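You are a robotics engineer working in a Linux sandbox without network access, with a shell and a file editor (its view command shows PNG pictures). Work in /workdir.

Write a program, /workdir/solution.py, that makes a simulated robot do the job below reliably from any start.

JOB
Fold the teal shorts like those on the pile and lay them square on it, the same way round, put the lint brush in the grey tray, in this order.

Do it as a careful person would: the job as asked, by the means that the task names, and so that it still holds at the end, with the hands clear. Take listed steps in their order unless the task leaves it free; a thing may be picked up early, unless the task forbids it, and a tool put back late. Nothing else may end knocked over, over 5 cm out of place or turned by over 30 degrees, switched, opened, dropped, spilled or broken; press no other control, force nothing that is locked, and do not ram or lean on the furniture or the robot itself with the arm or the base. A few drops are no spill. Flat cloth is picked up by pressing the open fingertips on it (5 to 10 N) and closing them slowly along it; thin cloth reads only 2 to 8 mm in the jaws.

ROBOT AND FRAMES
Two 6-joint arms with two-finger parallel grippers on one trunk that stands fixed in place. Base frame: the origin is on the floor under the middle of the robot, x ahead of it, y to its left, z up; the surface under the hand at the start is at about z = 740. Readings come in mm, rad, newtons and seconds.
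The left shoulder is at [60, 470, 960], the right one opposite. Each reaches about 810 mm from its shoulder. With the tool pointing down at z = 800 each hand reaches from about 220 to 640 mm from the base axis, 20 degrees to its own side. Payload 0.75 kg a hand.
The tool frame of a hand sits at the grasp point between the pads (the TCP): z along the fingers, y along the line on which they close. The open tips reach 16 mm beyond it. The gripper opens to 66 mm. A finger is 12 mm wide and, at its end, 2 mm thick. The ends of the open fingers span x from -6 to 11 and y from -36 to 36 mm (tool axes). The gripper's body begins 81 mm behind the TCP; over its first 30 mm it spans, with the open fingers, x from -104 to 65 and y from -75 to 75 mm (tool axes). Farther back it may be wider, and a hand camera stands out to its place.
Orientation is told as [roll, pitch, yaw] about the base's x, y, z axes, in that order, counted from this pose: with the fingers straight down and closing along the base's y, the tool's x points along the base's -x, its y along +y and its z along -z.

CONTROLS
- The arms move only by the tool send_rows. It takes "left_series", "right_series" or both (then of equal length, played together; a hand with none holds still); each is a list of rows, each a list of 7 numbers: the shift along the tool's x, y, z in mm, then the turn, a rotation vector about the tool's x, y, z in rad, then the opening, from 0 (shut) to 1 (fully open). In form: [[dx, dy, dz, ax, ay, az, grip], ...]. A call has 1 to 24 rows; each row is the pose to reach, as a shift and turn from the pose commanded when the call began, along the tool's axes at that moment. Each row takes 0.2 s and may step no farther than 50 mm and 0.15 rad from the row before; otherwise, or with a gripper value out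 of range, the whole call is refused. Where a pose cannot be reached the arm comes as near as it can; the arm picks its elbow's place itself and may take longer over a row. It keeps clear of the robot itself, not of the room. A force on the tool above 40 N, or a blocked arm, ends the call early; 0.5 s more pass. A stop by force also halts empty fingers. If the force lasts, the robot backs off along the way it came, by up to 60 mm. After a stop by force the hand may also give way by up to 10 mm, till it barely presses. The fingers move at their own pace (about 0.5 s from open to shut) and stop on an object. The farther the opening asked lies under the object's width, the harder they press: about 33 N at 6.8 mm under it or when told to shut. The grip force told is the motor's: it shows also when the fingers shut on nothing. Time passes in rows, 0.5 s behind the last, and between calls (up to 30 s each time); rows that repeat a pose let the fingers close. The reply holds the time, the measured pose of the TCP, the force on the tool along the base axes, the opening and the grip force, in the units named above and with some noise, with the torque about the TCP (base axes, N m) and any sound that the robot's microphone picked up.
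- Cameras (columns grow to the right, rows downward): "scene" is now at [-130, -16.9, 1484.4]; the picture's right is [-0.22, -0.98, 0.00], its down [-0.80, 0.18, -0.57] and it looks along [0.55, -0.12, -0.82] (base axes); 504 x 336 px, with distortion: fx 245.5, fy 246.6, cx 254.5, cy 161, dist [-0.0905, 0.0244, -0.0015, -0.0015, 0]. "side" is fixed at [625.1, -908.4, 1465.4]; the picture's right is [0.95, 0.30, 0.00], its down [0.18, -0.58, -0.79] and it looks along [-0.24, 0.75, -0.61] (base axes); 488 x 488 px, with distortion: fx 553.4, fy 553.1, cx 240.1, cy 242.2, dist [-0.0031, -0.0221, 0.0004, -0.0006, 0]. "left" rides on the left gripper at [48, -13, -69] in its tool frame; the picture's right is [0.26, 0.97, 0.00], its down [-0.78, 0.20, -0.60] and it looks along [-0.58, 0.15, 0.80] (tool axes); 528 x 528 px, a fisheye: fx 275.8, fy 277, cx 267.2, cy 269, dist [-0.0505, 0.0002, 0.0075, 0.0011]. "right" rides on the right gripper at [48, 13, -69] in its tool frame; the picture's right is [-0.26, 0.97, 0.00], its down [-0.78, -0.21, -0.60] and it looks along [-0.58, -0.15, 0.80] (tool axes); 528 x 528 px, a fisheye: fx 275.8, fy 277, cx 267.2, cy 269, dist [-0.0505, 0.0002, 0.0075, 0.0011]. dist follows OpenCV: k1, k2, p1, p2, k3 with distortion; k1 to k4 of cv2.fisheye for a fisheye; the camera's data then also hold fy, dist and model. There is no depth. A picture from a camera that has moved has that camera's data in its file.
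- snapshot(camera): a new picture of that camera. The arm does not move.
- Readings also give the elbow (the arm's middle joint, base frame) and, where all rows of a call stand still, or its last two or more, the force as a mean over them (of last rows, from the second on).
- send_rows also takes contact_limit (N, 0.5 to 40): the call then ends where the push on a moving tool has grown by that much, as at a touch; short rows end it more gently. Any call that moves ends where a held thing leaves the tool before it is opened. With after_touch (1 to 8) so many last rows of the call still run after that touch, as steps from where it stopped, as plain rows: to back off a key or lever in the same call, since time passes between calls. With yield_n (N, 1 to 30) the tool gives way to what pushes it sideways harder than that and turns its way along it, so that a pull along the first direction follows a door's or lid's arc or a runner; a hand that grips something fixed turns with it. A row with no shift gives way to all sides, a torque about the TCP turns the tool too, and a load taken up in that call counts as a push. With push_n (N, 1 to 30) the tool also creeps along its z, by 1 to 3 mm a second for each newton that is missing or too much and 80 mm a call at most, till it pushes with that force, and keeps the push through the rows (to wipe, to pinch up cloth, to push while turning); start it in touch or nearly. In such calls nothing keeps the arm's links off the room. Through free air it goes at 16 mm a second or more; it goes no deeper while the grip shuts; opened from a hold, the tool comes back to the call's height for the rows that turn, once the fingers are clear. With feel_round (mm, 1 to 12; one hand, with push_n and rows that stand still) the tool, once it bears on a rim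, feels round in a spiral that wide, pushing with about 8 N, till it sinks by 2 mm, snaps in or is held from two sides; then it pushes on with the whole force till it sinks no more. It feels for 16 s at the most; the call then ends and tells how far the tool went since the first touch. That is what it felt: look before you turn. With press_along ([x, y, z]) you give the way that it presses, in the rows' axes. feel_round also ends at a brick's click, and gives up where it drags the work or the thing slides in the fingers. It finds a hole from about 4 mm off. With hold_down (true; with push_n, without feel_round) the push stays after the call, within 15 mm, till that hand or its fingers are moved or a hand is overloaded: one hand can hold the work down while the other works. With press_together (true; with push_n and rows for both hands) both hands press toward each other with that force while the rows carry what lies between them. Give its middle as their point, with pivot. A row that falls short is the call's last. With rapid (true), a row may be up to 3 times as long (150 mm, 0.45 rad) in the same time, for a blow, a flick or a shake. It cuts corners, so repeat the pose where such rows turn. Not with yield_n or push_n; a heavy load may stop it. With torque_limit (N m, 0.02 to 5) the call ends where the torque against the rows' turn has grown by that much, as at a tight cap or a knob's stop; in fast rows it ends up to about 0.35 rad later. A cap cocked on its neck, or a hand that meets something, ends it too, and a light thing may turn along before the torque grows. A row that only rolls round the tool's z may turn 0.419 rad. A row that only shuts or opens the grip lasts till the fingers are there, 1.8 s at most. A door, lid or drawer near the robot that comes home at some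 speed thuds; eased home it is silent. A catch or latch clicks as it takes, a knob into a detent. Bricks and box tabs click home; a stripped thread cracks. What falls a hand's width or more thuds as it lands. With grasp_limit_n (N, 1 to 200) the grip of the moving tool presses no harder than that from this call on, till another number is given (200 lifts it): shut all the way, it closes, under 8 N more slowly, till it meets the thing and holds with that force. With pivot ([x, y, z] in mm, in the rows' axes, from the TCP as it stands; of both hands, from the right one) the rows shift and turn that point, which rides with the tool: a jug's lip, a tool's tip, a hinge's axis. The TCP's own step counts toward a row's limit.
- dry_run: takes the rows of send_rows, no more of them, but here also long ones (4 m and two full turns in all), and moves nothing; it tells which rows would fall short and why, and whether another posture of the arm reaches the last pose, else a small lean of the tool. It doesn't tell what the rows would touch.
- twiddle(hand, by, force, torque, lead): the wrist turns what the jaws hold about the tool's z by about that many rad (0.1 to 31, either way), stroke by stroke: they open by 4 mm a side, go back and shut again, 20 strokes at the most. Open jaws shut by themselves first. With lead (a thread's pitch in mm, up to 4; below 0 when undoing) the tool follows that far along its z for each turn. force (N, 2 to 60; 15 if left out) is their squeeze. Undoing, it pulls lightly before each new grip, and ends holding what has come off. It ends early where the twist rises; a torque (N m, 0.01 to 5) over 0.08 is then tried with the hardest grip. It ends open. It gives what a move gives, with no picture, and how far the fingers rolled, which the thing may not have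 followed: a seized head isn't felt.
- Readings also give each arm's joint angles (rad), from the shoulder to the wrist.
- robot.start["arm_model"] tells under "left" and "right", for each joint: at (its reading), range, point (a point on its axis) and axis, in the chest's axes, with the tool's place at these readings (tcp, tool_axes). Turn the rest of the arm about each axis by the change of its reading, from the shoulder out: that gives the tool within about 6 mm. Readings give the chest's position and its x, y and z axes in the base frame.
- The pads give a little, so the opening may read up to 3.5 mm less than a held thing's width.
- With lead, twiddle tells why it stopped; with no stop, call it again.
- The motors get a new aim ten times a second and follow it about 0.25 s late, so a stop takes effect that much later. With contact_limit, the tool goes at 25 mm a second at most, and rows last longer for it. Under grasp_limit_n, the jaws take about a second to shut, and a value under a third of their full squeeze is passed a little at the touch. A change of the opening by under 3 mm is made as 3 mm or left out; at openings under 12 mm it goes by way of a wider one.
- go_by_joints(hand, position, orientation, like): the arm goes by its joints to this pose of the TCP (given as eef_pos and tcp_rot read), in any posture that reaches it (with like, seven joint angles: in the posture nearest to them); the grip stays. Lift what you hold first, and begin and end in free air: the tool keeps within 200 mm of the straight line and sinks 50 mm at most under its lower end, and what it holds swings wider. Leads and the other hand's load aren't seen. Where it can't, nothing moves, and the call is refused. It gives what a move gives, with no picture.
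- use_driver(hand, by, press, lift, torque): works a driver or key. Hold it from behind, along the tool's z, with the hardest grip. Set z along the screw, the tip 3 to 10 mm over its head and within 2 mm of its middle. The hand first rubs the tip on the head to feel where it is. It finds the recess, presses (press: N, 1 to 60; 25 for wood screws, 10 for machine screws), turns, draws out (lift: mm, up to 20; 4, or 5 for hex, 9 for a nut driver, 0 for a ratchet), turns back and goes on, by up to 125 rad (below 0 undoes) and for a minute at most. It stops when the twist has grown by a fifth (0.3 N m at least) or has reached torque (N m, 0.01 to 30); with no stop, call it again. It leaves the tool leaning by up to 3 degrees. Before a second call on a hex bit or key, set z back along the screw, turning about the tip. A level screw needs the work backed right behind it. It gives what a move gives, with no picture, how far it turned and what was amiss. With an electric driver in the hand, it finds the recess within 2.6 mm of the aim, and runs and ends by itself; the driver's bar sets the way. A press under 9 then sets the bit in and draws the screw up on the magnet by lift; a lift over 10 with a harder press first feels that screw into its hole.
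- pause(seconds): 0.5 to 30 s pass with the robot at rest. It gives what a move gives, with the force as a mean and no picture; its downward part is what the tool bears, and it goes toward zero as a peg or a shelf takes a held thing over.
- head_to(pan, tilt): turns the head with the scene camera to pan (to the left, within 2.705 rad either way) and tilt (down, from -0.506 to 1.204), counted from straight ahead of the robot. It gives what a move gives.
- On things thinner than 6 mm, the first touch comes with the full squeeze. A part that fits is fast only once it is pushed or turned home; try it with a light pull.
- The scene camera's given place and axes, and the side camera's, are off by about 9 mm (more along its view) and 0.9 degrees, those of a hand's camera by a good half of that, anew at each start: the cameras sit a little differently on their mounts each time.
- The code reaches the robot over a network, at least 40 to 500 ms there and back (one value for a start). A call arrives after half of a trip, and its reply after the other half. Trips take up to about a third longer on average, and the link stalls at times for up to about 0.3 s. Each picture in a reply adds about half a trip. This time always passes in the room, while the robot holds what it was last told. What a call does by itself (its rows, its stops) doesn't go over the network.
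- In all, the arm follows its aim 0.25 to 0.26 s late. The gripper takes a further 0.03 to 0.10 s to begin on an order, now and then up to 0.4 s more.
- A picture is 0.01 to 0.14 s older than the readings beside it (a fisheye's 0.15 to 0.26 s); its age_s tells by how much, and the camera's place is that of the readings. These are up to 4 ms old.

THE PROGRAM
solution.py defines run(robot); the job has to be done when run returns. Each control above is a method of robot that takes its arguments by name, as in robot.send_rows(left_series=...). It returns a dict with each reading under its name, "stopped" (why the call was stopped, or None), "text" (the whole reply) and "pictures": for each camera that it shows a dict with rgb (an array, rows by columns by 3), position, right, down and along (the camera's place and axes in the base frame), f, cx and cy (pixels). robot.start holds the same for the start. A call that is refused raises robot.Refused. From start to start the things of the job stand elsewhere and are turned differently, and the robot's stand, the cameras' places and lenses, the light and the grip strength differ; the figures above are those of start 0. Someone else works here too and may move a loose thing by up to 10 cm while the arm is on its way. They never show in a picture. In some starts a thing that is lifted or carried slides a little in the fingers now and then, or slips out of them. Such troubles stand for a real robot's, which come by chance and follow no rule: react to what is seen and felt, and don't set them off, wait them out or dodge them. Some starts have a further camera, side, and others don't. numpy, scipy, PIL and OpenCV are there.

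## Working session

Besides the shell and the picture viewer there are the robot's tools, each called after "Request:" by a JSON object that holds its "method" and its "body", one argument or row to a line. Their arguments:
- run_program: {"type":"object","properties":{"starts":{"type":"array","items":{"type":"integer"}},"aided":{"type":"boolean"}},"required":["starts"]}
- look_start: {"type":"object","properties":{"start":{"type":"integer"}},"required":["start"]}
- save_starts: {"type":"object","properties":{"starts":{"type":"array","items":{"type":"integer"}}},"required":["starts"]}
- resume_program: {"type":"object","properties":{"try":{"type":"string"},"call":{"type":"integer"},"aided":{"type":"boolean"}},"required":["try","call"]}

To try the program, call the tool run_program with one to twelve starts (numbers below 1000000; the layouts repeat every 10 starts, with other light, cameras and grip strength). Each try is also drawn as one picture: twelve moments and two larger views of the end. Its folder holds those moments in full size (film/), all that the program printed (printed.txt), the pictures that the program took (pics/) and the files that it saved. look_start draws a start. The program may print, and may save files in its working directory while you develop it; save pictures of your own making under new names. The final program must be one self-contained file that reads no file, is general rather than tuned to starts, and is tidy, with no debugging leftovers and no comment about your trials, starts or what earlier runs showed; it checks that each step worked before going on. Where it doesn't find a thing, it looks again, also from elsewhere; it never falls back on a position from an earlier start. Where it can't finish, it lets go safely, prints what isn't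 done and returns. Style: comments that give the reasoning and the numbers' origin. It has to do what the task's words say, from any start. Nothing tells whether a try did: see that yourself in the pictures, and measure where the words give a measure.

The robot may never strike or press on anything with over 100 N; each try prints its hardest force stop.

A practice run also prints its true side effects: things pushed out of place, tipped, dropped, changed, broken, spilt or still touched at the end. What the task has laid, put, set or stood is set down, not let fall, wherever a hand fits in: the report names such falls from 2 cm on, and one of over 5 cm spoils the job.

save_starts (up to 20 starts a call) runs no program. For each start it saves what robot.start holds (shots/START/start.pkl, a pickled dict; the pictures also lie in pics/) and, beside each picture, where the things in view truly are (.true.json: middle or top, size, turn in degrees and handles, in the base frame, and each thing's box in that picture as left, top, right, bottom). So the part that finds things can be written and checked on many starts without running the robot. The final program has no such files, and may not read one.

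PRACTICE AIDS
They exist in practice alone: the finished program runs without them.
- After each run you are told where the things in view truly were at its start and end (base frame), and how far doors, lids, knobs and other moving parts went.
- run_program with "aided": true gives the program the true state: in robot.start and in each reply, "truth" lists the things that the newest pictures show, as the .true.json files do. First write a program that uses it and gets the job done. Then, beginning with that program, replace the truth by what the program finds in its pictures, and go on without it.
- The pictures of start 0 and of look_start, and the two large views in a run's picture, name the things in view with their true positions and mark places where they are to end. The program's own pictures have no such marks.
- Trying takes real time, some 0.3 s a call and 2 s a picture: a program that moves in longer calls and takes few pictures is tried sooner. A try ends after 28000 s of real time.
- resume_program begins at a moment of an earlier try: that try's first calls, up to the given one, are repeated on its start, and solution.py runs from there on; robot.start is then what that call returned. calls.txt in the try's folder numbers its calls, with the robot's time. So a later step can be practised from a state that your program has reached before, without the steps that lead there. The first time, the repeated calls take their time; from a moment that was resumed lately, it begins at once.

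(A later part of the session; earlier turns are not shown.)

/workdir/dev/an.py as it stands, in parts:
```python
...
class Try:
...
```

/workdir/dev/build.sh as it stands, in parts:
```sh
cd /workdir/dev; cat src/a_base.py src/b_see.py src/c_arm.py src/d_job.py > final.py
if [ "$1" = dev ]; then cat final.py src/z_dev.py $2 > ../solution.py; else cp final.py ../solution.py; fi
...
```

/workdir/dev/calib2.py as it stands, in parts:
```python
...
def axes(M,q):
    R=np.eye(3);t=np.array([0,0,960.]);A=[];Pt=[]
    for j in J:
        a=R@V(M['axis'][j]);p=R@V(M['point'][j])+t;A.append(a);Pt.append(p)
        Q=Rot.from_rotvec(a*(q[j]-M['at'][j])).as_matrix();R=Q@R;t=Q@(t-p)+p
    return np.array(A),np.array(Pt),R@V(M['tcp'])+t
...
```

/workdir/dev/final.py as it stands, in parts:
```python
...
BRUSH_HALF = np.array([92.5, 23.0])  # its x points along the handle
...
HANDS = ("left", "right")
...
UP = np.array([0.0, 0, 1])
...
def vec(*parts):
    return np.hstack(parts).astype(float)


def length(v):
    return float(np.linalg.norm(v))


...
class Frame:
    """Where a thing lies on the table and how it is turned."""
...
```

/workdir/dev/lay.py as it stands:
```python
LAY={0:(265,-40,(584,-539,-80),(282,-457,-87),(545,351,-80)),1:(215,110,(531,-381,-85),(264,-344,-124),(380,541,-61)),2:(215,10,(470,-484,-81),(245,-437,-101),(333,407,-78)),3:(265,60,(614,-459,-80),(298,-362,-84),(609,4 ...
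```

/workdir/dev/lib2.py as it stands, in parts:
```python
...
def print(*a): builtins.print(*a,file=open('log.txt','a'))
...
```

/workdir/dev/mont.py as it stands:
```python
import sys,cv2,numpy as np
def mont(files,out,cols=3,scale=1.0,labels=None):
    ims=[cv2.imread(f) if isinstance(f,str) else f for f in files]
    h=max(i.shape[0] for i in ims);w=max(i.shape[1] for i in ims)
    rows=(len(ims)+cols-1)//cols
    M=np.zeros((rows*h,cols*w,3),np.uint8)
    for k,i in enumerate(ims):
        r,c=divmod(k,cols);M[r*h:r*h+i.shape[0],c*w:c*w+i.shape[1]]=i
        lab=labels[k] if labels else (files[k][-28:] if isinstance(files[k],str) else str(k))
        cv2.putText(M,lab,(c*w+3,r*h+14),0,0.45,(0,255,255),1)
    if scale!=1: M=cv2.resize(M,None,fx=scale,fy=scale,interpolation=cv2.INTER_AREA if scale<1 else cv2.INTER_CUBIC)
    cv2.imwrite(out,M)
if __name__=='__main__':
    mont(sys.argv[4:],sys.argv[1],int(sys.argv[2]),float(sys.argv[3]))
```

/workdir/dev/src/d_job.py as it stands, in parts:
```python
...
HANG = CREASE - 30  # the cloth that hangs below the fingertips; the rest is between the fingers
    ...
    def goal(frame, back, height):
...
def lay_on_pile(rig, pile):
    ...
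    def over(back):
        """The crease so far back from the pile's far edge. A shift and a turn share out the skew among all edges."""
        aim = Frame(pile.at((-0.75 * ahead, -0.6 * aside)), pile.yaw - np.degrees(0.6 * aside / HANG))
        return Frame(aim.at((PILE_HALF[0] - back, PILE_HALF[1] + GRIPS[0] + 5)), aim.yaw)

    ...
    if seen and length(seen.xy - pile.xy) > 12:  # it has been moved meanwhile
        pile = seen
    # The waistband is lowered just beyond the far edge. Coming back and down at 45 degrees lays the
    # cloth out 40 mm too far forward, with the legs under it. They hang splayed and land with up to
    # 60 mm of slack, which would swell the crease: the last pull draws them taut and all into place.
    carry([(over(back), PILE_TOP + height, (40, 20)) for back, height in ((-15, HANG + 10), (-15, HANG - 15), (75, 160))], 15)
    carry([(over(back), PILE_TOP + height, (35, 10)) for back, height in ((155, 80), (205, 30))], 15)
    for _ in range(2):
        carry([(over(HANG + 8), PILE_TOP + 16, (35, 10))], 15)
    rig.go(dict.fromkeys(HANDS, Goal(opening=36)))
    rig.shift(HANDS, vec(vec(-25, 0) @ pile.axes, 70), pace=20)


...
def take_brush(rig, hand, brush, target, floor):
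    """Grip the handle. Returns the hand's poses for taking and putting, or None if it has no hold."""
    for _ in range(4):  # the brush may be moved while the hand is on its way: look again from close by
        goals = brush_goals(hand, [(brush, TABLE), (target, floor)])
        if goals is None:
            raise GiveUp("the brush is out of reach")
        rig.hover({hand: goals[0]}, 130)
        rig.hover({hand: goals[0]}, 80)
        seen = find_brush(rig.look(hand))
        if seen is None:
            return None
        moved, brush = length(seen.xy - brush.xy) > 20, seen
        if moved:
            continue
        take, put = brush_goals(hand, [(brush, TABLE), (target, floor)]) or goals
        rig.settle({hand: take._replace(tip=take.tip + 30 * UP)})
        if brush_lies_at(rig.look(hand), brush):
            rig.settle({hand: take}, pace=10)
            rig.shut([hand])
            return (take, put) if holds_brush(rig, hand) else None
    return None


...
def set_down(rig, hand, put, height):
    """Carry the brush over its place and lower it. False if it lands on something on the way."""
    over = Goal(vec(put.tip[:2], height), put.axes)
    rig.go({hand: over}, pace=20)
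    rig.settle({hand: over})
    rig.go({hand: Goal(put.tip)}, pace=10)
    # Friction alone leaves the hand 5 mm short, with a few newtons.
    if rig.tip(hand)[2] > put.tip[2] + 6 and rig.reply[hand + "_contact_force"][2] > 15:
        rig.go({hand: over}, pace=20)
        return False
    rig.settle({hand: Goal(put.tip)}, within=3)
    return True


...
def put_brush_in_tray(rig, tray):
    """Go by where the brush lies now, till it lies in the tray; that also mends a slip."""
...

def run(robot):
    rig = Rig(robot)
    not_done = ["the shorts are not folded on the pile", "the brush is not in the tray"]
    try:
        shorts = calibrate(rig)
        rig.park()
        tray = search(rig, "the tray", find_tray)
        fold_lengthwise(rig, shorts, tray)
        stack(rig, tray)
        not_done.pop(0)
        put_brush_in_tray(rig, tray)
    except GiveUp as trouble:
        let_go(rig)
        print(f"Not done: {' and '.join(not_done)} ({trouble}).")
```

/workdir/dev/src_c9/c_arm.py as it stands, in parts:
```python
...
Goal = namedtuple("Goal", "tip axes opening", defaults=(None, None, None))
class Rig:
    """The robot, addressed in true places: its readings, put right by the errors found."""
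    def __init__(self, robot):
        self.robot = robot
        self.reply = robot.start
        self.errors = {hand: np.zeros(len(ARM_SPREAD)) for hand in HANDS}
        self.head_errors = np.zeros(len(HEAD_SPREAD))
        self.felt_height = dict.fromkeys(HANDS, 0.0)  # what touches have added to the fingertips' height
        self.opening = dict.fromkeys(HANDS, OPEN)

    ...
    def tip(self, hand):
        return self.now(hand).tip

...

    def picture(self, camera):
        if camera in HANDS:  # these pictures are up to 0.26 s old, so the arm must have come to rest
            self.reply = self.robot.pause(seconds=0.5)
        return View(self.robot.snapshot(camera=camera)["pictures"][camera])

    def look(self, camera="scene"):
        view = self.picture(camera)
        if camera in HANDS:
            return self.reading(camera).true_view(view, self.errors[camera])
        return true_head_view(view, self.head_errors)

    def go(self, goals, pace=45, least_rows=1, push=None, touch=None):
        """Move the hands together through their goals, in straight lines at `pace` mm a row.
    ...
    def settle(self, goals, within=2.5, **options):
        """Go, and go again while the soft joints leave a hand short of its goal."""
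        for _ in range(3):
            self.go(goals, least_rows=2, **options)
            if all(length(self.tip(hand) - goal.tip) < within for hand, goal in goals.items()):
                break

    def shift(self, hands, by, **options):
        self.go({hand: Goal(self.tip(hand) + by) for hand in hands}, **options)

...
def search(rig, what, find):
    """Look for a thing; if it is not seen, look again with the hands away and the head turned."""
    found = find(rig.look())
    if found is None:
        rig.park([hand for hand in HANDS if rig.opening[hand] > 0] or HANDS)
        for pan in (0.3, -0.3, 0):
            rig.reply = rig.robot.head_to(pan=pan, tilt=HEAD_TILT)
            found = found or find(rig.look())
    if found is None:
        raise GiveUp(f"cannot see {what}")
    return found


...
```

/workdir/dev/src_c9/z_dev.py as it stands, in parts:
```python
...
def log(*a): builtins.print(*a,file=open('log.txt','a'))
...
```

View /workdir/runs/037_start349/film.png

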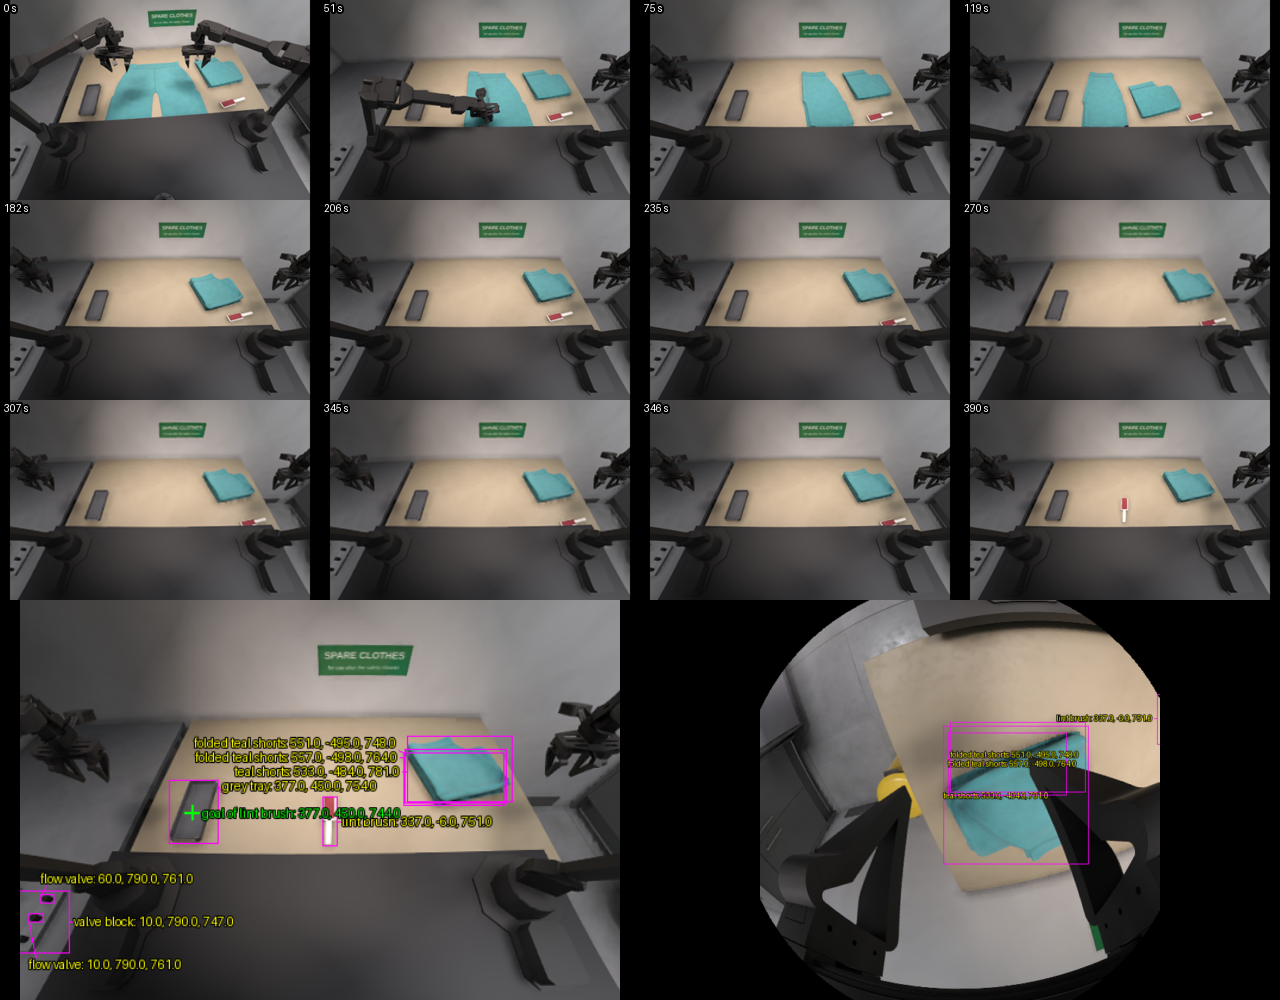

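```bash
cd /workdir/dev; grep FELT ../runs/037_start349/log.txt | tail -2; cat > q22.py <<'E'
import re,glob,sys,collections,numpy as np
D=collections.defaultdict(list)
for run in sys.argv[1:]:
  for f in sorted(glob.glob(f'/workdir/runs/{run}_start*/log.txt')):
    st=[];s=f.split('/')[-2]
    for l in open(f):
        if l.startswith('> '): st.append(l.split()[1])
        elif l[:2] in('< ','! ') and st and l.split()[1]==st[-1]: st.pop()
        m=re.match(r' +\[([\d.]+)\] ([lr]) (\d+) ([PT]?) *\[(.*?)\] e \[(.*?)\] F \[(.*?)\] w (\S+) (\S+) ?(.*)',l)
        if m:
            F=np.array(m.group(7).split(),float);D[('/'.join(st[-2:]),m.group(4))].append((F[2],np.linalg.norm(F),s,m.group(1),m.group(2),m.group(5),m.group(6),m.group(10)[:50]))
for k,v in sorted(D.items()):
    z=np.array([x[0] for x in v]);top=sorted(v,reverse=True)[:3]
    print(k,len(v),'n>12:',(z>12).sum(),'n>15:',(z>15).sum(),'stops',sum(bool(x[7]) for x in v),[(x[0],x[2][-3:],x[3]) for x in top if x[0]>15])
E
python q22.py 031 033 037
```

```text
FELT {'left': -0.6, 'right': 0.0}
FELT {'left': -0.6, 'right': -2.6}
('', '') 182 n>12: 0 n>15: 0 stops 0 []
('calibrate', '') 420 n>12: 0 n>15: 0 stops 0 []
('carry_brush', '') 28 n>12: 0 n>15: 0 stops 0 []
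('carry_brush/set_down', '') 422 n>12: 20 n>15: 9 stops 1 [(np.float64(37.7), '341', '359.6'), (np.float64(36.0), '342', '296.3'), (np.float64(35.7), '342', '297.3')]
('carry_brush/take_brush', '') 618 n>12: 17 n>15: 17 stops 7 [(np.float64(36.0), '349', '357.4'), (np.float64(34.6), '349', '301.0'), (np.float64(33.4), '349', '264.0')]
('fold_lengthwise', '') 517 n>12: 0 n>15: 0 stops 0 []
('fold_lengthwise/pull_within_reach', '') 16 n>12: 0 n>15: 0 stops 0 []
('fold_lengthwise/take_side_seam', '') 212 n>12: 0 n>15: 0 stops 0 []
('fold_lengthwise/turn_up', '') 57 n>12: 0 n>15: 0 stops 0 []
('lay_on_pile', '') 560 n>12: 0 n>15: 0 stops 0 []
('lay_on_pile/take_crease', '') 70 n>12: 0 n>15: 0 stops 0 []
('let_go', '') 144 n>12: 0 n>15: 0 stops 0 []
('put_brush_in_tray', '') 79 n>12: 0 n>15: 0 stops 0 []
('put_brush_in_tray/carry_brush', '') 271 n>12: 2 n>15: 2 stops 3 [(np.float64(22.0), '321', '283.8'), (np.float64(15.6), '341', '360.8')]
('put_brush_in_tray/let_go', '') 44 n>12: 0 n>15: 0 stops 0 []
('return_pile', '') 99 n>12: 0 n>15: 0 stops 0 []
('return_pile/carry_brush', '') 32 n>12: 0 n>15: 0 stops 0 []
('return_pile/push_pile', '') 407 n>12: 0 n>15: 0 stops 0 []
('slide_pile/drag', '') 189 n>12: 0 n>15: 0 stops 0 []
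('slide_pile/drag', 'P') 262 n>12: 0 n>15: 0 stops 0 []
('slide_pile/drag', 'T') 137 n>12: 0 n>15: 0 stops 0 []
('slide_shorts/drag', '') 105 n>12: 0 n>15: 0 stops 0 []
('slide_shorts/drag', 'P') 148 n>12: 0 n>15: 0 stops 0 []
('slide_shorts/drag', 'T') 100 n>12: 0 n>15: 0 stops 0 []
('take_crease/pinch', '') 314 n>12: 3 n>15: 0 stops 0 []
('take_crease/pinch', 'P') 136 n>12: 4 n>15: 1 stops 0 [(np.float64(15.1), '328', '212.7')]
('take_crease/pinch', 'T') 208 n>12: 0 n>15: 0 stops 0 []
('take_hem_corner/drag', '') 15 n>12: 0 n>15: 0 stops 0 []
('take_hem_corner/drag', 'P') 15 n>12: 0 n>15: 0 stops 0 []
('take_hem_corner/drag', 'T') 15 n>12: 0 n>15: 0 stops 0 []
('take_hem_corner/pinch', '') 165 n>12: 22 n>15: 8 stops 0 [(np.float64(21.3), '344', '43.5'), (np.float64(20.7), '316', '52.2'), (np.float64(20.6), '347', '56.3')]
('take_hem_corner/pinch', 'P') 51 n>12: 12 n>15: 1 stops 0 [(np.float64(16.7), '340', '42.6')]
('take_hem_corner/pinch', 'T') 97 n>12: 15 n>15: 10 stops 4 [(np.float64(21.1), '321', '48.6'), (np.float64(19.4), '345', '47.5'), (np.float64(18.0), '329', '45.6')]
```

```bash
cd /workdir/runs; for a in 037_start341:35[5-9]\|36[0-3] 037_start342:29[3-9] 033_start321:28[0-5]; do echo $a; grep -E "^ +\[(${a#*:})\." ${a%%:*}/log.txt | cut -c1-190; done; grep -h "stopped" 03[137]_start*/log.txt | grep -v "passed its limit" | cut -c1-220
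```

```text
037_start341:35[5-9]|36[0-3]
      [356.7] l 7  [357.2 532.  753.7] e [3.4 5.7 4.7] F [-2.  -0.3 13.5] w 19.0 32.8 
      [357.7] l 2  [358.2 532.4 753.2] e [4.4 6.1 4.2] F [-1.8  4.4 26.2] w 19.0 33.1 
      [358.7] l 2  [358.9 532.  752.2] e [5.1 5.7 3.2] F [-0.4  7.1 34.7] w 19.0 33.0 
      [359.6] l 2  [359.2 531.5 751.1] e [5.4 5.2 2.1] F [ 3.8  9.6 37.7] w 19.0 32.6 
      [360.8] l 2  [351.8 518.2 743.1] e [ -7.3 -13.3  -8. ] F [ 4.   2.7 15.6] w 34.6 0.1 
      [362.0] l 3  [339.  512.2 791.4] e [-12.8  -6.  -11.7] F [-0.2 -0.3 -5.8] w 35.8 0.0 
      [363.8] l 6  [ 294.1  576.3 1010.7] e [  4.1 -11.2   0.7] F [ 1.2  0.1 -4.8] w 65.6 0.0 
037_start342:29[3-9]
      [294.3] l 8  [316.9 401.6 751.9] e [ 2.2 -0.8  2.9] F [1.5 0.5 7.4] w 18.9 32.9 
      [295.3] l 2  [317.3 401.6 751.4] e [ 2.6 -0.9  2.4] F [ 0.  -0.7 20.3] w 18.9 33.0 
      [296.3] l 2  [318.  401.5 751.1] e [ 3.3 -0.9  2.1] F [-0.8  2.1 36. ] w 18.9 33.4 
      [297.3] l 2  [318.4 401.4 751. ] e [ 3.8 -1.   2. ] F [ 2.4  0.3 35.7] w 18.9 33.3 
      [299.2] l 2  [317.9 401.4 751.5] e [-0.5 -0.   0.5] F [-0.7  0.3 -1.2] w 36.0 0.0 
033_start321:28[0-5]
      [280.1] l 2  [370.8 519.  753.2] e [4.8 5.  4.2] F [-3.3  2.  30.6] w 19.0 33.4 
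      [281.3] l 2  [371.4 518.9 752.6] e [5.5 4.9 3.6] F [ 2.1  4.8 33.6] w 19.0 33.1 
      [282.4] l 2  [371.6 518.2 751.1] e [5.7 4.2 2.1] F [ 5.1  7.3 33.9] w 19.0 33.3 
      [283.8] l 2  [364.1 510.5 745.2] e [-7.6 -7.7 -6. ] F [ 3.3  3.8 22. ] w 35.4 0.0 
      [285.2] l 3  [348.8 502.8 789.5] e [-15.3  -7.6 -15.6] F [-0.6  0.1 -6.2] w 36.0 0.0 
      [49.0] l 6 T [238.9 414.7 745.5] e [-0.7 -0.3  5. ] F [-0.5  1.1  4.3] w 42.2 0.2 stopped in row 6 (left hand): the force on the tool changed by as much as was asked; the c
      [286.5] l 4  [314.   -2.2 803.1] e [ -1.6   4.3 -16.9] F [-2.6  5.8 -0.5] w 0.0 20.2 stopped in row 4 (left hand): the held thing left the tool; the commanded pose is now the 
! carry_brush Stopped('stopped in row 4 (left hand): the held thing left the tool; the commanded pose is now the measured one')
      [220.1] r 24  [ 304.4 -348.8  797.2] e [ -13.  -309.3    2.2] F [-1.4  0.7 -1.3] w 0.0 26.0 stopped in row 9 (right hand): the held thing left the tool; the commanded pose is now the
! set_down Stopped('stopped in row 9 (right hand): the held thing left the tool; the commanded pose is now the measured one')
! carry_brush Stopped('stopped in row 9 (right hand): the held thing left the tool; the commanded pose is now the measured one')
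      [42.5] l 6 T [281.8 368.9 744.9] e [-1.  -0.1  4.4] F [0.6 1.6 3.9] w 42.0 0.2 stopped in row 6 (left hand): the force on the tool changed by as much as was asked; the c
      [276.1] r 3  [ 284.1 -557.5  790.2] e [-8.2  2.2 -4.8] F [-1.8  0.1  1.2] w 0.0 23.2 stopped in row 3 (right hand): the held thing left the tool; the commanded pose is now the
! carry_brush Stopped('stopped in row 3 (right hand): the held thing left the tool; the commanded pose is now the measured one')
      [51.6] l 6 T [240.  416.4 743.6] e [-0.9 -0.   3.1] F [-0.3  1.3  3.5] w 42.0 0.0 stopped in row 6 (left hand): the force on the tool changed by as much as was asked; the c
      [248.9] r 3  [ 243.2 -451.4  790.9] e [-8.3  1.3 -4.1] F [-1.9  0.6  2.7] w 0.0 15.6 stopped in row 3 (right hand): the held thing left the tool; the commanded pose is now the
! carry_brush Stopped('stopped in row 3 (right hand): the held thing left the tool; the commanded pose is now the measured one')
      [47.4] l 6 T [235.  416.  743.8] e [-0.1  0.2  3.3] F [0.9 1.4 4.2] w 41.4 0.1 stopped in row 6 (left hand): the force on the tool changed by as much as was asked; the c
```

```bash
cd /workdir/dev; python - <<'E'
def sub(f,a,b):
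    s=open(f).read();assert s.count(a)==1,(f,a);open(f,'w').write(s.replace(a,b))
c='src/c_arm.py';d='src/d_job.py'
sub(c,'''    def picture(self, camera):
''','''    def bears(self, hand):
        """Whether the hand stands on something; in free air, friction reads under 12 N upwards."""
        return self.reply[hand + "_contact_force"][2] > 12

    def picture(self, camera):
''')
sub(c,'''        """Go, and go again while the soft joints leave a hand short of its goal."""
        for _ in range(3):
            self.go(goals, least_rows=2, **options)
            if all(length(self.tip(hand) - goal.tip) < within for hand, goal in goals.items()):
                break
''','''        """Go, and go again while the soft joints, and not a surface, leave a hand short of its goal."""
        for _ in range(3):
            self.go(goals, least_rows=2, **options)
            if all(length(self.tip(hand) - goal.tip) < within or self.bears(hand) for hand, goal in goals.items()):
                break

    def lower(self, hand, goal):
        """Come down slowly to a goal close over a surface. Returns how early the hand met it, if it did."""
        self.settle({hand: goal}, within=3, pace=5)
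        early = self.tip(hand)[2] - goal.tip[2] if self.bears(hand) else 0
        if early > 0:
            self.shift([hand], early * UP, least_rows=2)  # takes the pressure off
        return early
''')
sub(d,'''            rig.settle({hand: take}, pace=10)
''','''            with suppress(Stopped):  # fingertips that stand on the table still grip well
                rig.lower(hand, take)
''')
sub(d,'''    rig.go({hand: Goal(put.tip)}, pace=10)
    # Friction alone leaves the hand 5 mm short, with a few newtons.
    if rig.tip(hand)[2] > put.tip[2] + 6 and rig.reply[hand + "_contact_force"][2] > 15:
        rig.go({hand: over}, pace=20)
        return False
    rig.settle({hand: Goal(put.tip)}, within=3)
    return True
''','''    landed_well = rig.lower(hand, put) < 8  # errors in the height make up to 5 mm, the tray's rim 24
    if not landed_well:
        rig.go({hand: over}, pace=20)
    return landed_well
''')
sub(d,'over(HANG + 8)','over(HANG + 5)')
E
cat > x.py <<'E'
RES=None
E
python - <<'E'
from an import *
t=Try('037',349);r=t.sh[-1][2]
open('x.py','w').write('''
def run(robot):
    rig=Rig(robot);rig.errors={h:vec(v) for h,v in %r.items()};rig.head_errors=vec(%r);rig.felt_height={'left':-0.6,'right':-2.6}
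    try: put_brush_in_tray(rig,Frame((386,445),0.3))
    except GiveUp as e: log('GIVEUP',e)
'''%({h:r['errors'][h].tolist() for h in HANDS},r['head_errors'].tolist()))
E
sh build.sh dev x.py; awk '$2>232.5 && $2<235.5' ../runs/037_start349/calls.txt | cut -c1-100
```

```text
1209 final.py
164 233.4 s send_rows
165 234.4 s send_rows
166 234.5 s snapshot
167 234.7 s snapshot
```

Request:
{"method": "resume_program", "body": {
  "try": "037_start349",
  "call": 165,
  "aided": true
}}

```text
start 349: the program ran to its end; ended at 305 s after 50 calls; force stops 1, the hardest at 48 N; side effects: spare brush was dropped, not set down; lint brush was let fall 5 cm into its place; picture: runs/038_start349/film.png
truly, at the start (base frame, mm): teal shorts middle [453.0, 10.0, 743.0], its own corners (two of the hem, then the upper outer ends) [[215.0, 327.0, 746.0], [215.0, -307.0, 746.0], [694.0, -189.0, 747.0], [694.0, 204.0, 751.0]], the middle of its top edge [695.0, 10.0, 742.0], 100% lying open; lint brush middle [284.0, -496.0, 751.0], turned -77.0 degrees; spare tray top [377.0, 450.0, 744.0], turned -90.0 degrees; folded teal shorts middle [572.0, -498.0, 764.0], turned -78.0 degrees; folded teal shorts middle [565.0, -494.0, 748.0], turned -80.0 degrees; grey tray middle [377.0, 450.0, 754.0], turned -90.0 degrees
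truly, at the end (base frame, mm): teal shorts middle [533.0, -484.0, 781.0], its own corners (two of the hem, then the upper outer ends) [[617.0, -640.0, 773.0], [647.0, -631.0, 773.0], [701.0, -507.0, 775.0], [690.0, -493.0, 798.0]], the middle of its top edge [648.0, -316.0, 781.0], 32% lying open; lint brush middle [389.0, 445.0, 755.0], turned -179.0 degrees; spare tray top [377.0, 450.0, 744.0], turned -90.0 degrees; grey tray middle [377.0, 450.0, 754.0], turned -90.0 degrees; folded teal shorts middle [557.0, -498.0, 764.0], turned -75.0 degrees; folded teal shorts middle [551.0, -495.0, 748.0], turned -77.0 degrees; flow valve middle [60.0, 790.0, 761.0], turned 0.0 degrees; flow valve middle [10.0, 790.0, 761.0], turned 0.0 degrees; valve block middle [10.0, 790.0, 747.0], turned 0.0 degrees
```

```bash
cd /workdir/runs; grep -E "^ +\[[0-9.]+\] |^[<>!] " 038_start349/log.txt | cut -c1-130 | head -70
```

```text
> put_brush_in_tray  F(386,445,0.3)
< find_brush F(235,-571,-78.4)
< find_tray F(385,446,0.4)
> carry_brush  right F(235,-571,-78.4) F(340,0,180.0) 740.0
> take_brush  right F(235,-571,-78.4) F(340,0,180.0) 740.0
      [238.9] r 13  [ 246.1 -594.7  883.6] e [ 6.8 -4.   8.6] F [ 0.2 -0.3  3.5] w 51.4 0.1 
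      [239.9] r 2  [ 240.1 -590.9  826.7] e [ 0.8 -0.1  1.7] F [ 0.9 -0.4  2.4] w 51.4 0.0 
< find_brush F(233,-569,-78.0)
      [242.3] r 2  [ 235.4 -591.   774.8] e [-1.4 -2.3 -0.2] F [ 1.1 -0.6  2.3] w 51.4 0.0 
      [243.3] r 2  [ 235.4 -587.3  773.7] e [-1.5  1.3 -1.3] F [-3.6  0.9  2.1] w 51.4 0.1 
< brush_lies_at True
      [246.3] r 6  [ 235.7 -586.7  748.4] e [-1.2  2.   3.4] F [-5.2  4.  23. ] w 50.0 0.1 
      [247.3] r 2  [ 235.5 -586.6  748.6] e [-0.2  0.1 -3.2] F [-4.7  2.7 12.3] w 50.4 0.0 
      [248.9] r 1  [ 237.1 -587.4  748.4] e [ 1.6 -0.8 -0.2] F [-1.1  1.6  5.6] w 21.7 33.0 
< take_brush (([ 236.9 -588.7  745. ],[[ 0.2 -0.9 -0.3]
      [250.1] r 3  [ 233.8 -586.2  790.2] e [-3.1  2.5 -4.8] F [-0.1  1.  -6.2] w 19.6 32.8 
      [251.1] r 2  [ 237.5 -588.7  795.2] e [0.6 0.  0.2] F [-0.9 -0.2 -7. ] w 19.6 33.1 
> set_down  right ([320.   0. 745.],[[-1.   0.   0. ]
      [256.5] r 24  [ 310.3 -131.2  792.7] e [  6.8 -13.5  -2.4] F [-4.  -5.   2.8] w 19.6 33.1 
      [258.3] r 6  [329.2 -15.7 787.8] e [  9.2 -15.7  -7.2] F [-5.1 -6.   1.5] w 19.2 32.5 
      [259.3] r 2  [320.7  -1.7 792.7] e [ 0.7 -1.7 -2.3] F [-4.2 -4.9  0.5] w 19.2 32.5 
      [260.3] r 2  [320.8   1.2 793.3] e [ 0.8  1.2 -1.7] F [-2.2 -2.8  0.3] w 19.2 32.9 
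      [262.9] r 10  [321.4   5.1 752.5] e [1.4 5.1 7.5] F [-0.2 -0.5  3.6] w 49.7 0.0 
      [263.9] r 2  [320.6   3.7 748.9] e [0.6 3.7 3.9] F [-3.3 -2.8  6.2] w 49.0 0.0 
      [264.9] r 2  [320.6   3.7 748.7] e [0.6 3.7 3.7] F [1.9 3.3 9.7] w 49.0 0.0 
< set_down True
      [266.1] r 2  [320.7   0.5 746.4] e [ 0.  -3.3 -2.4] F [ 0.6  1.2 11.2] w 36.4 0.0 
      [267.3] r 3  [316.3  -8.5 784.4] e [ -4.4  -9.  -22. ] F [ 1.3  1.7 -4.6] w 36.4 0.1 
< carry_brush None
      [271.1] r 16  [ 278.6 -576.6 1008.8] e [-11.4  10.9  -1.2] F [-4.1  2.7 -3.4] w 66.1 0.0 
< find_brush F(335,-6,177.4)
< find_tray F(385,445,0.2)
> carry_brush  left F(335,-6,177.4) F(385,445,180.2) 744.0
> take_brush  left F(335,-6,177.4) F(385,445,180.2) 744.0
      [276.1] l 14  [325.   -3.2 863.9] e [  9.7   2.4 -11.1] F [-6.9 12.1 -0.6] w 49.3 0.1 
      [277.2] l 1  [316.2  -9.2 827.8] e [ 1.  -3.6  2.8] F [ 0.4 -2.7  3.2] w 49.3 0.1 
< find_brush F(332,-7,176.7)
      [279.5] l 2  [313.8  -4.8 777.8] e [1.5 1.4 2.8] F [ 1.8 -1.5  3. ] w 49.3 0.1 
      [280.5] l 2  [311.8  -4.9 773. ] e [-0.5  1.2 -2. ] F [-0.5  2.8  2.9] w 49.3 0.0 
< brush_lies_at True
      [283.6] l 6  [310.7  -4.2 742.7] e [-1.7  2.  -2.3] F [-4.9  8.9  2.2] w 49.3 0.0 
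      [284.6] l 2  [311.8  -5.8 743.1] e [-0.5  0.3 -1.9] F [-3.8  8.8  2.5] w 49.3 0.1 
      [285.6] l 1  [312.4  -7.1 743.2] e [ 0.6 -1.2  0.1] F [-4.5  7.8  1.3] w 18.9 33.1 
< take_brush (([312.3  -6.2 745. ],[[-1.   0.1  0. ]
      [287.0] l 4  [309.6  -2.3 803.6] e [ -2.7   3.9 -16.4] F [ 0.4 -1.3 -6.2] w 18.9 32.0 
      [288.0] l 2  [311.7  -5.7 818.9] e [-0.6  0.5 -1.1] F [ 0.1 -1.  -6.6] w 18.9 33.4 
> set_down  left ([364.8 445.2 749. ],[[-1. -0.  0.]
      [293.2] l 23  [359.2 438.1 823.5] e [-5.6 -7.2  3.5] F [ 7.4 -0.5 -2.2] w 18.9 33.3 
      [294.2] l 2  [365.5 445.5 822.8] e [0.7 0.3 2.8] F [ 2.6 -0.4  1.1] w 18.9 33.0 
      [295.2] l 2  [366.9 445.7 822.9] e [2.1 0.5 2.9] F [1.5 1.2 3.1] w 18.9 33.2 
      [296.2] l 2  [365.2 444.2 819.2] e [ 0.5 -1.  -0.8] F [ 0.  -0.4  2.2] w 18.9 32.8 
      [299.9] l 15  [364.6 444.1 749.4] e [-0.2 -1.2  0.4] F [1.7 0.2 3.4] w 49.7 0.1 
< set_down True
      [301.1] l 2  [365.1 444.4 748.8] e [ 0.5  0.3 -0.6] F [ 0.  -0.4  1.6] w 35.7 0.0 
      [302.3] l 3  [357.6 445.9 800.6] e [-7.5  1.5 -8.1] F [-1.7 -0.1 -5.3] w 35.7 0.1 
< carry_brush None
      [304.4] l 7  [ 286.6  589.4 1010.9] e [-3.4  1.9  0.9] F [ 1.5 -0.1 -4.9] w 65.8 0.0 
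< find_brush F(393,441,-177.7)
< find_tray F(386,445,0.0)
< put_brush_in_tray None
```

```bash
cd /workdir/dev; python - <<'E'
def sub(f,a,b):
    s=open(f).read();assert s.count(a)==1,(f,a);open(f,'w').write(s.replace(a,b))
c='src/c_arm.py';d='src/d_job.py'
sub(c,'''    def lower(self, hand, goal):
        """Come down slowly to a goal close over a surface. Returns how early the hand met it, if it did."""
        self.settle({hand: goal}, within=3, pace=5)
        early = self.tip(hand)[2] - goal.tip[2] if self.bears(hand) else 0
''','''    def lower(self, hand, tip):
        """Come down slowly to a place close over a surface. Returns how early the hand met it, if it did."""
        self.settle({hand: Goal(tip)}, within=3, pace=5)
        early = self.tip(hand)[2] - tip[2] if self.bears(hand) else 0
''')
sub(d,'rig.lower(hand, take)','rig.lower(hand, take.tip)')
sub(d,'rig.lower(hand, put)','rig.lower(hand, put.tip)')
E
sh build.sh dev x.py
```

```text
1209 final.py
```

Request:
{"method": "resume_program", "body": {
  "try": "037_start349",
  "call": 165,
  "aided": true
}}

```text
start 349: the program ran to its end; ended at 313 s after 57 calls; force stops 0; side effects: none; picture: runs/039_start349/film.png
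truly, at the start (base frame, mm): teal shorts middle [453.0, 10.0, 743.0], its own corners (two of the hem, then the upper outer ends) [[215.0, 327.0, 746.0], [215.0, -307.0, 746.0], [694.0, -189.0, 747.0], [694.0, 204.0, 751.0]], the middle of its top edge [695.0, 10.0, 742.0], 100% lying open; lint brush middle [284.0, -496.0, 751.0], turned -77.0 degrees; spare tray top [377.0, 450.0, 744.0], turned -90.0 degrees; folded teal shorts middle [572.0, -498.0, 764.0], turned -78.0 degrees; folded teal shorts middle [565.0, -494.0, 748.0], turned -80.0 degrees; grey tray middle [377.0, 450.0, 754.0], turned -90.0 degrees
truly, at the end (base frame, mm): teal shorts middle [533.0, -484.0, 781.0], its own corners (two of the hem, then the upper outer ends) [[617.0, -640.0, 773.0], [647.0, -631.0, 773.0], [701.0, -507.0, 775.0], [690.0, -493.0, 798.0]], the middle of its top edge [648.0, -316.0, 781.0], 32% lying open; lint brush middle [227.0, -573.0, 751.0], turned -74.0 degrees; spare tray top [377.0, 450.0, 744.0], turned -90.0 degrees; grey tray middle [377.0, 450.0, 754.0], turned -90.0 degrees; folded teal shorts middle [557.0, -498.0, 764.0], turned -75.0 degrees; folded teal shorts middle [551.0, -495.0, 748.0], turned -77.0 degrees; flow valve middle [60.0, 790.0, 761.0], turned 0.0 degrees; flow valve middle [10.0, 790.0, 761.0], turned 0.0 degrees; valve block middle [10.0, 790.0, 747.0], turned 0.0 degrees
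```

```bash
cd /workdir/runs; grep -E "^ +\[[0-9.]+\] |^[<>!] " 039_start349/log.txt | cut -c1-130 | sed -n 11,60p
```

```text
      [244.1] r 2  [ 235.  -585.7  773.1] e [-2.   2.9 -1.9] F [-0.8  1.3 -4.2] w 51.4 0.1 
< brush_lies_at True
      [247.2] r 6  [ 238.4 -589.6  748.4] e [ 1.4 -1.   3.4] F [-5.2  4.6 14.6] w 50.8 0.0 
      [248.2] r 2  [ 238.2 -589.5  748.6] e [-0.2  0.1 -3.2] F [-2.3  2.7  2.9] w 51.1 0.0 
      [249.2] r 1  [ 238.6 -590.1  749.1] e [ 0.4 -0.6  0.5] F [-0.1  0.2  3.3] w 21.3 32.5 
< take_brush (([ 237.  -588.6  745. ],[[ 0.2 -0.9 -0.3]
      [251.1] r 3  [ 236.4 -587.8  792.1] e [-0.6  0.8 -2.9] F [-0.5  0.1 -0.7] w 0.0 25.7 stopped in row 3 (right hand): the held
! carry_brush Stopped('stopped in row 3 (right hand): the held thing left the tool; the commanded pose is now the measured one')
> let_go 
      [252.3] l 1  [ 290.5  587.8 1008.6] e [-0.   0.  -0.1] F [3.3 1.7 1.8] w 65.5 0.1 
      [252.3] r 1  [ 236.2 -588.2  791.8] e [-0.1 -0.5 -0.3] F [ 0.9 -0.4  0. ] w 50.4 0.0 
      [256.5] l 15  [ 290.3  587.9 1008.7] e [ 0.3  0.4 -1.3] F [ 1.5  0.6 -0.1] w 65.5 0.1 
      [256.5] r 15  [ 287.9 -586.8 1003.6] e [-2.1  0.7 -6.4] F [ 0.3  0.1 -4.1] w 66.1 0.1 
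< let_go None
      [257.7] r 2  [ 289.1 -585.9 1010.3] e [-0.9  1.6  0.3] F [ 0.4 -0.4 -2.8] w 66.1 0.1 
< find_brush F(227,-581,-82.2)
< find_tray F(385,445,0.1)
> carry_brush  right F(227,-581,-82.2) F(340,0,180.0) 740.0
> take_brush  right F(227,-581,-82.2) F(340,0,180.0) 740.0
      [262.1] r 13  [ 235.8 -604.3  882.7] e [ 5.9 -3.9  7.7] F [-0.3 -0.4  2.4] w 51.4 0.1 
      [263.1] r 2  [ 230.6 -599.9  826. ] e [0.7 0.4 1. ] F [1.3 0.3 2.6] w 51.4 0.1 
< find_brush F(224,-574,-76.6)
      [265.4] r 2  [ 224.5 -591.9  774.7] e [-4.2  1.2 -0.3] F [-3.6  1.8  3.1] w 51.4 0.1 
      [266.4] r 2  [ 231.  -593.5  773.9] e [ 2.2 -0.4 -1.1] F [-4.1  2.5  2.1] w 51.4 0.1 
      [267.4] r 2  [ 230.3 -594.1  774. ] e [ 1.6 -1.  -1. ] F [ 4.4 -2.3 -3. ] w 51.4 0.1 
< brush_lies_at True
      [270.4] r 6  [ 231.2 -595.5  750.6] e [ 2.5 -2.4  5.6] F [-0.1  0.7 19.9] w 50.8 0.0 
      [271.5] r 2  [ 230.9 -595.3  750.9] e [-0.3  0.2 -5.2] F [ 1.9 -3.1  3.1] w 51.1 0.0 
      [273.0] r 1  [ 230.9 -594.7  751. ] e [-0.   0.6  0.1] F [ 0.7 -0.7  1.3] w 21.3 32.7 
< take_brush (([ 228.7 -593.1  745. ],[[ 0.2 -0.9 -0.4]
      [274.2] r 3  [ 225.7 -591.6  792. ] e [-3.1  1.5 -3. ] F [ 2.4 -2.2 -5.2] w 20.3 32.7 
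> set_down  right ([320.   0. 745.],[[-1.  -0.   0.1]
      [279.6] r 24  [ 304.1 -128.2  789.8] e [ 3.  -9.8 -4.6] F [-2.8 -4.5  1.5] w 20.3 33.0 
      [281.4] r 6  [325.9 -13.7 786.4] e [  5.9 -13.7  -8.6] F [-4.2 -7.4 -0.7] w 19.9 32.9 
      [282.4] r 2  [319.4  -1.2 791.7] e [-0.6 -1.2 -3.3] F [-3.7 -6.5  0.4] w 19.9 33.0 
      [283.4] r 2  [320.3   0.7 792.9] e [ 0.3  0.7 -2.1] F [-1.9 -2.7  0.1] w 19.9 33.2 
      [286.0] r 10  [322.4   6.  755.7] e [ 2.4  6.  10.7] F [-1.9 -2.6  7. ] w 19.9 33.2 
      [287.2] r 3  [323.5   8.1 755.7] e [ 3.5  8.1 10.7] F [-0.4  2.3 16.1] w 19.9 32.8 
      [288.2] r 2  [322.8   6.4 755.7] e [ -0.8  -1.7 -10.8] F [4.6 6.5 3.9] w 19.9 33.3 
      [289.2] r 2  [314.  -10.6 775.7] e [ -6.  -10.6 -19.3] F [ 2.4  3.6 -6.3] w 19.9 33.1 
< set_down False
> set_down  right ([ 228.7 -593.1  745. ],[[ 0.2 -0.9 -0.4]
      [294.6] r 24  [ 239.5 -462.5  797.1] e [-6.3 14.1  6. ] F [ 2.7 -1.2 -5.7] w 19.9 32.7 
      [296.5] r 6  [ 221.5 -575.7  797.9] e [-7.3 17.4  2.9] F [-1.5  3.7  1.8] w 19.6 33.5 
      [297.5] r 2  [ 228.3 -594.2  794.6] e [-0.5 -1.1 -0.4] F [-4.2  2.9  1.9] w 19.6 33.3 
      [300.1] r 10  [ 229.7 -597.2  752. ] e [ 0.9 -4.1  7. ] F [-3.8  1.  28.8] w 20.6 32.8 
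      [301.1] r 2  [ 229.9 -597.   752.4] e [ 0.3  0.2 -6.6] F [ 0.7 -0.6  4.5] w 20.6 33.5 
< set_down True
      [302.1] r 2  [ 230.  -596.9  752.4] e [ 0.1  0.1 -0. ] F [ 0.2 -1.7 -0.3] w 35.7 0.1 
      [303.4] r 3  [ 226.5 -594.3  808.1] e [-3.6  2.6 -4.3] F [ 0.1  0.1 -5.4] w 35.7 0.1 
```

```bash
cd /workdir/dev; grep -A2 "< take_brush" ../runs/039_start349/log.txt | cut -c1-100 | head -12; sed -n '/set_down True/,$p' ../runs/039_start349/log.txt | tail -12 | cut -c1-200; python - <<'E'
from an import *
t=Try('039',349)
print([q for q in t.sh[0][2]['truth'] if 'brush' in q['name']])
ims=[cv2.imread(t.fs[i]) for i,q in enumerate(t.sh) if q[0]=='right'][:4]
mont(ims[:2]+[cv2.resize(cv2.imread(f),(704,470))[:470,234:] for f in sorted(glob.glob('/workdir/runs/039_start349/film/*.png'))[9:10]],'/tmp/a.png',2,1,['a','b','c'])
E
```

```text
< take_brush (([ 237.  -588.6  745. ],[[ 0.2 -0.9 -0.3]
 [-1.  -0.2 -0.1]
 [ 0.   0.3 -1. ]],50.0),([320.   0. 745.],[[-1.   0.   0. ]
--
< take_brush (([ 228.7 -593.1  745. ],[[ 0.2 -0.9 -0.4]
 [-1.  -0.3  0. ]
 [-0.1  0.3 -0.9]],50.0),([320.   0. 745.],[[-1.  -0.   0.1]
      [303.4] r 3  [ 226.5 -594.3  808.1] e [-3.6  2.6 -4.3] F [ 0.1  0.1 -5.4] w 35.7 0.1 
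< carry_brush None
      [307.2] r 16  [ 289.  -587.3 1007.6] e [-1.   0.2 -2.4] F [ 0.7 -0.1 -4.2] w 63.7 0.1 
   #8 SH [[617,-640,773],[647,-631,773],[701,-507,775],[690,-493,798]] n[648,-316,781] top808 B(227,-573,751,-74,t0) T(377,450,0) P(557,-498,15) P(551,-495,13)
< find_brush None
      [308.4] l 2  [ 290.   587.2 1009.5] e [ 0.  -0.3 -0.5] F [2.3 0.9 0.1] w 65.5 0.1 
      [308.4] r 2  [ 289.4 -586.3 1011.2] e [-0.6  1.2  1.2] F [ 1.7 -2.1 -2.2] w 63.7 0.1 
< find_brush None
< find_brush None
< find_brush None
! put_brush_in_tray GiveUp('cannot see the brush')
GIVEUP cannot see the brush
[{'name': 'lint brush', 'centre': [237.0, -566.0, 751.0], 'size': [185.0, 46.0, 22.0], 'yaw': -77.0, 'tilt': 0, 'foot_top_z': [740.0, 762.0]}]
```

View /tmp/a.png

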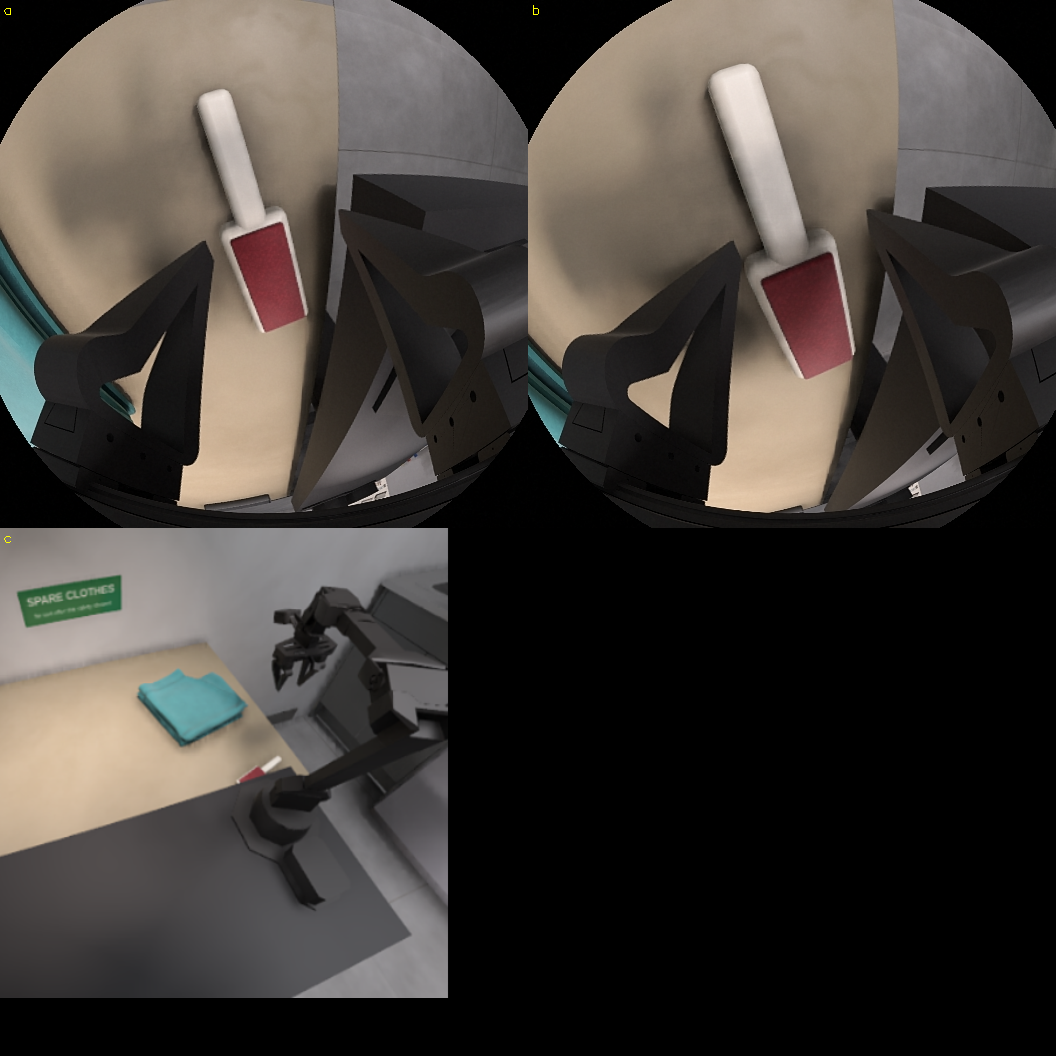

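```bash
cd /workdir/dev; python - <<'E'
def sub(f,a,b):
    s=open(f).read();assert s.count(a)==1,(f,a);open(f,'w').write(s.replace(a,b))
c='src/c_arm.py';d='src/d_job.py'
sub(c,'''if it is not seen, look again with the hands away and the head turned."""''','''if it is not seen, look again with the hands away, and from elsewhere."""''')
sub(c,'''            found = found or find(rig.look())
''','''            found = found or find(rig.look())
        for hand in HANDS:  # the stand hides the table's near edge from the head, but not from the hands
            found = found or find(rig.look(hand))
''')
sub(d,'''                rig.lower(hand, take.tip)
''','''                if rig.lower(hand, take.tip):  # a rolled hand meets it with one tip: narrower jaws get deeper
                    rig.go({hand: Goal(opening=28)})
                    rig.lower(hand, take.tip)
''')
sub(d,'''    landed_well = rig.lower(hand, put) < 8''' if False else '''    landed_well = rig.lower(hand, put.tip) < 8  # errors in the height make up to 5 mm, the tray's rim 24
''','''    # Errors in the height make up to 5 mm, and in a rolled hand the head's edge hangs lower; the rim makes 24.
    landed_well = rig.lower(hand, put.tip) < 8 + BRUSH_HALF[1] * abs(put.axes[2, 1])
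''')
E
sh build.sh dev x.py; awk '$2>306 && $2<309' ../runs/039_start349/calls.txt | cut -c1-100
```

```text
1214 final.py
214 307.2 s send_rows
215 307.2 s snapshot
216 308.4 s send_rows
```

Request:
{"method": "resume_program", "body": {
  "try": "037_start349",
  "call": 165,
  "aided": true
}}

```text
start 349: the program ran to its end; ended at 302 s after 49 calls; force stops 0; side effects: none; picture: runs/040_start349/film.png
truly, at the start (base frame, mm): teal shorts middle [453.0, 10.0, 743.0], its own corners (two of the hem, then the upper outer ends) [[215.0, 327.0, 746.0], [215.0, -307.0, 746.0], [694.0, -189.0, 747.0], [694.0, 204.0, 751.0]], the middle of its top edge [695.0, 10.0, 742.0], 100% lying open; lint brush middle [284.0, -496.0, 751.0], turned -77.0 degrees; spare tray top [377.0, 450.0, 744.0], turned -90.0 degrees; folded teal shorts middle [572.0, -498.0, 764.0], turned -78.0 degrees; folded teal shorts middle [565.0, -494.0, 748.0], turned -80.0 degrees; grey tray middle [377.0, 450.0, 754.0], turned -90.0 degrees
truly, at the end (base frame, mm): teal shorts middle [533.0, -484.0, 781.0], its own corners (two of the hem, then the upper outer ends) [[617.0, -640.0, 773.0], [647.0, -631.0, 773.0], [701.0, -507.0, 775.0], [690.0, -493.0, 798.0]], the middle of its top edge [648.0, -316.0, 781.0], 32% lying open; lint brush middle [392.0, 446.0, 755.0], turned 180.0 degrees; spare tray top [377.0, 450.0, 744.0], turned -90.0 degrees; grey tray middle [377.0, 450.0, 754.0], turned -90.0 degrees; folded teal shorts middle [557.0, -498.0, 764.0], turned -75.0 degrees; folded teal shorts middle [551.0, -495.0, 748.0], turned -77.0 degrees; flow valve middle [60.0, 790.0, 761.0], turned 0.0 degrees; flow valve middle [10.0, 790.0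, 761.0], turned 0.0 degrees; valve block middle [10.0, 790.0, 747.0], turned 0.0 degrees
```

Request:
{"method": "resume_program", "body": {
  "try": "039_start349",
  "call": 214,
  "aided": true
}}

```text
start 349: the program ran to its end; ended at 375 s after 51 calls; force stops 0; side effects: none; picture: runs/041_start349/film.png
truly, at the start (base frame, mm): teal shorts middle [453.0, 10.0, 743.0], its own corners (two of the hem, then the upper outer ends) [[215.0, 327.0, 746.0], [215.0, -307.0, 746.0], [694.0, -189.0, 747.0], [694.0, 204.0, 751.0]], the middle of its top edge [695.0, 10.0, 742.0], 100% lying open; lint brush middle [284.0, -496.0, 751.0], turned -77.0 degrees; spare tray top [377.0, 450.0, 744.0], turned -90.0 degrees; folded teal shorts middle [572.0, -498.0, 764.0], turned -78.0 degrees; folded teal shorts middle [565.0, -494.0, 748.0], turned -80.0 degrees; grey tray middle [377.0, 450.0, 754.0], turned -90.0 degrees
truly, at the end (base frame, mm): teal shorts middle [533.0, -484.0, 781.0], its own corners (two of the hem, then the upper outer ends) [[617.0, -640.0, 773.0], [647.0, -631.0, 773.0], [701.0, -507.0, 775.0], [690.0, -493.0, 798.0]], the middle of its top edge [648.0, -316.0, 781.0], 32% lying open; lint brush middle [395.0, 446.0, 755.0], turned 180.0 degrees; spare tray top [377.0, 450.0, 744.0], turned -90.0 degrees; grey tray middle [377.0, 450.0, 754.0], turned -90.0 degrees; folded teal shorts middle [557.0, -498.0, 764.0], turned -75.0 degrees; folded teal shorts middle [551.0, -495.0, 748.0], turned -77.0 degrees; flow valve middle [60.0, 790.0, 761.0], turned 0.0 degrees; flow valve middle [10.0, 790.0, 761.0], turned 0.0 degrees; valve block middle [10.0, 790.0, 747.0], turned 0.0 degrees
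```

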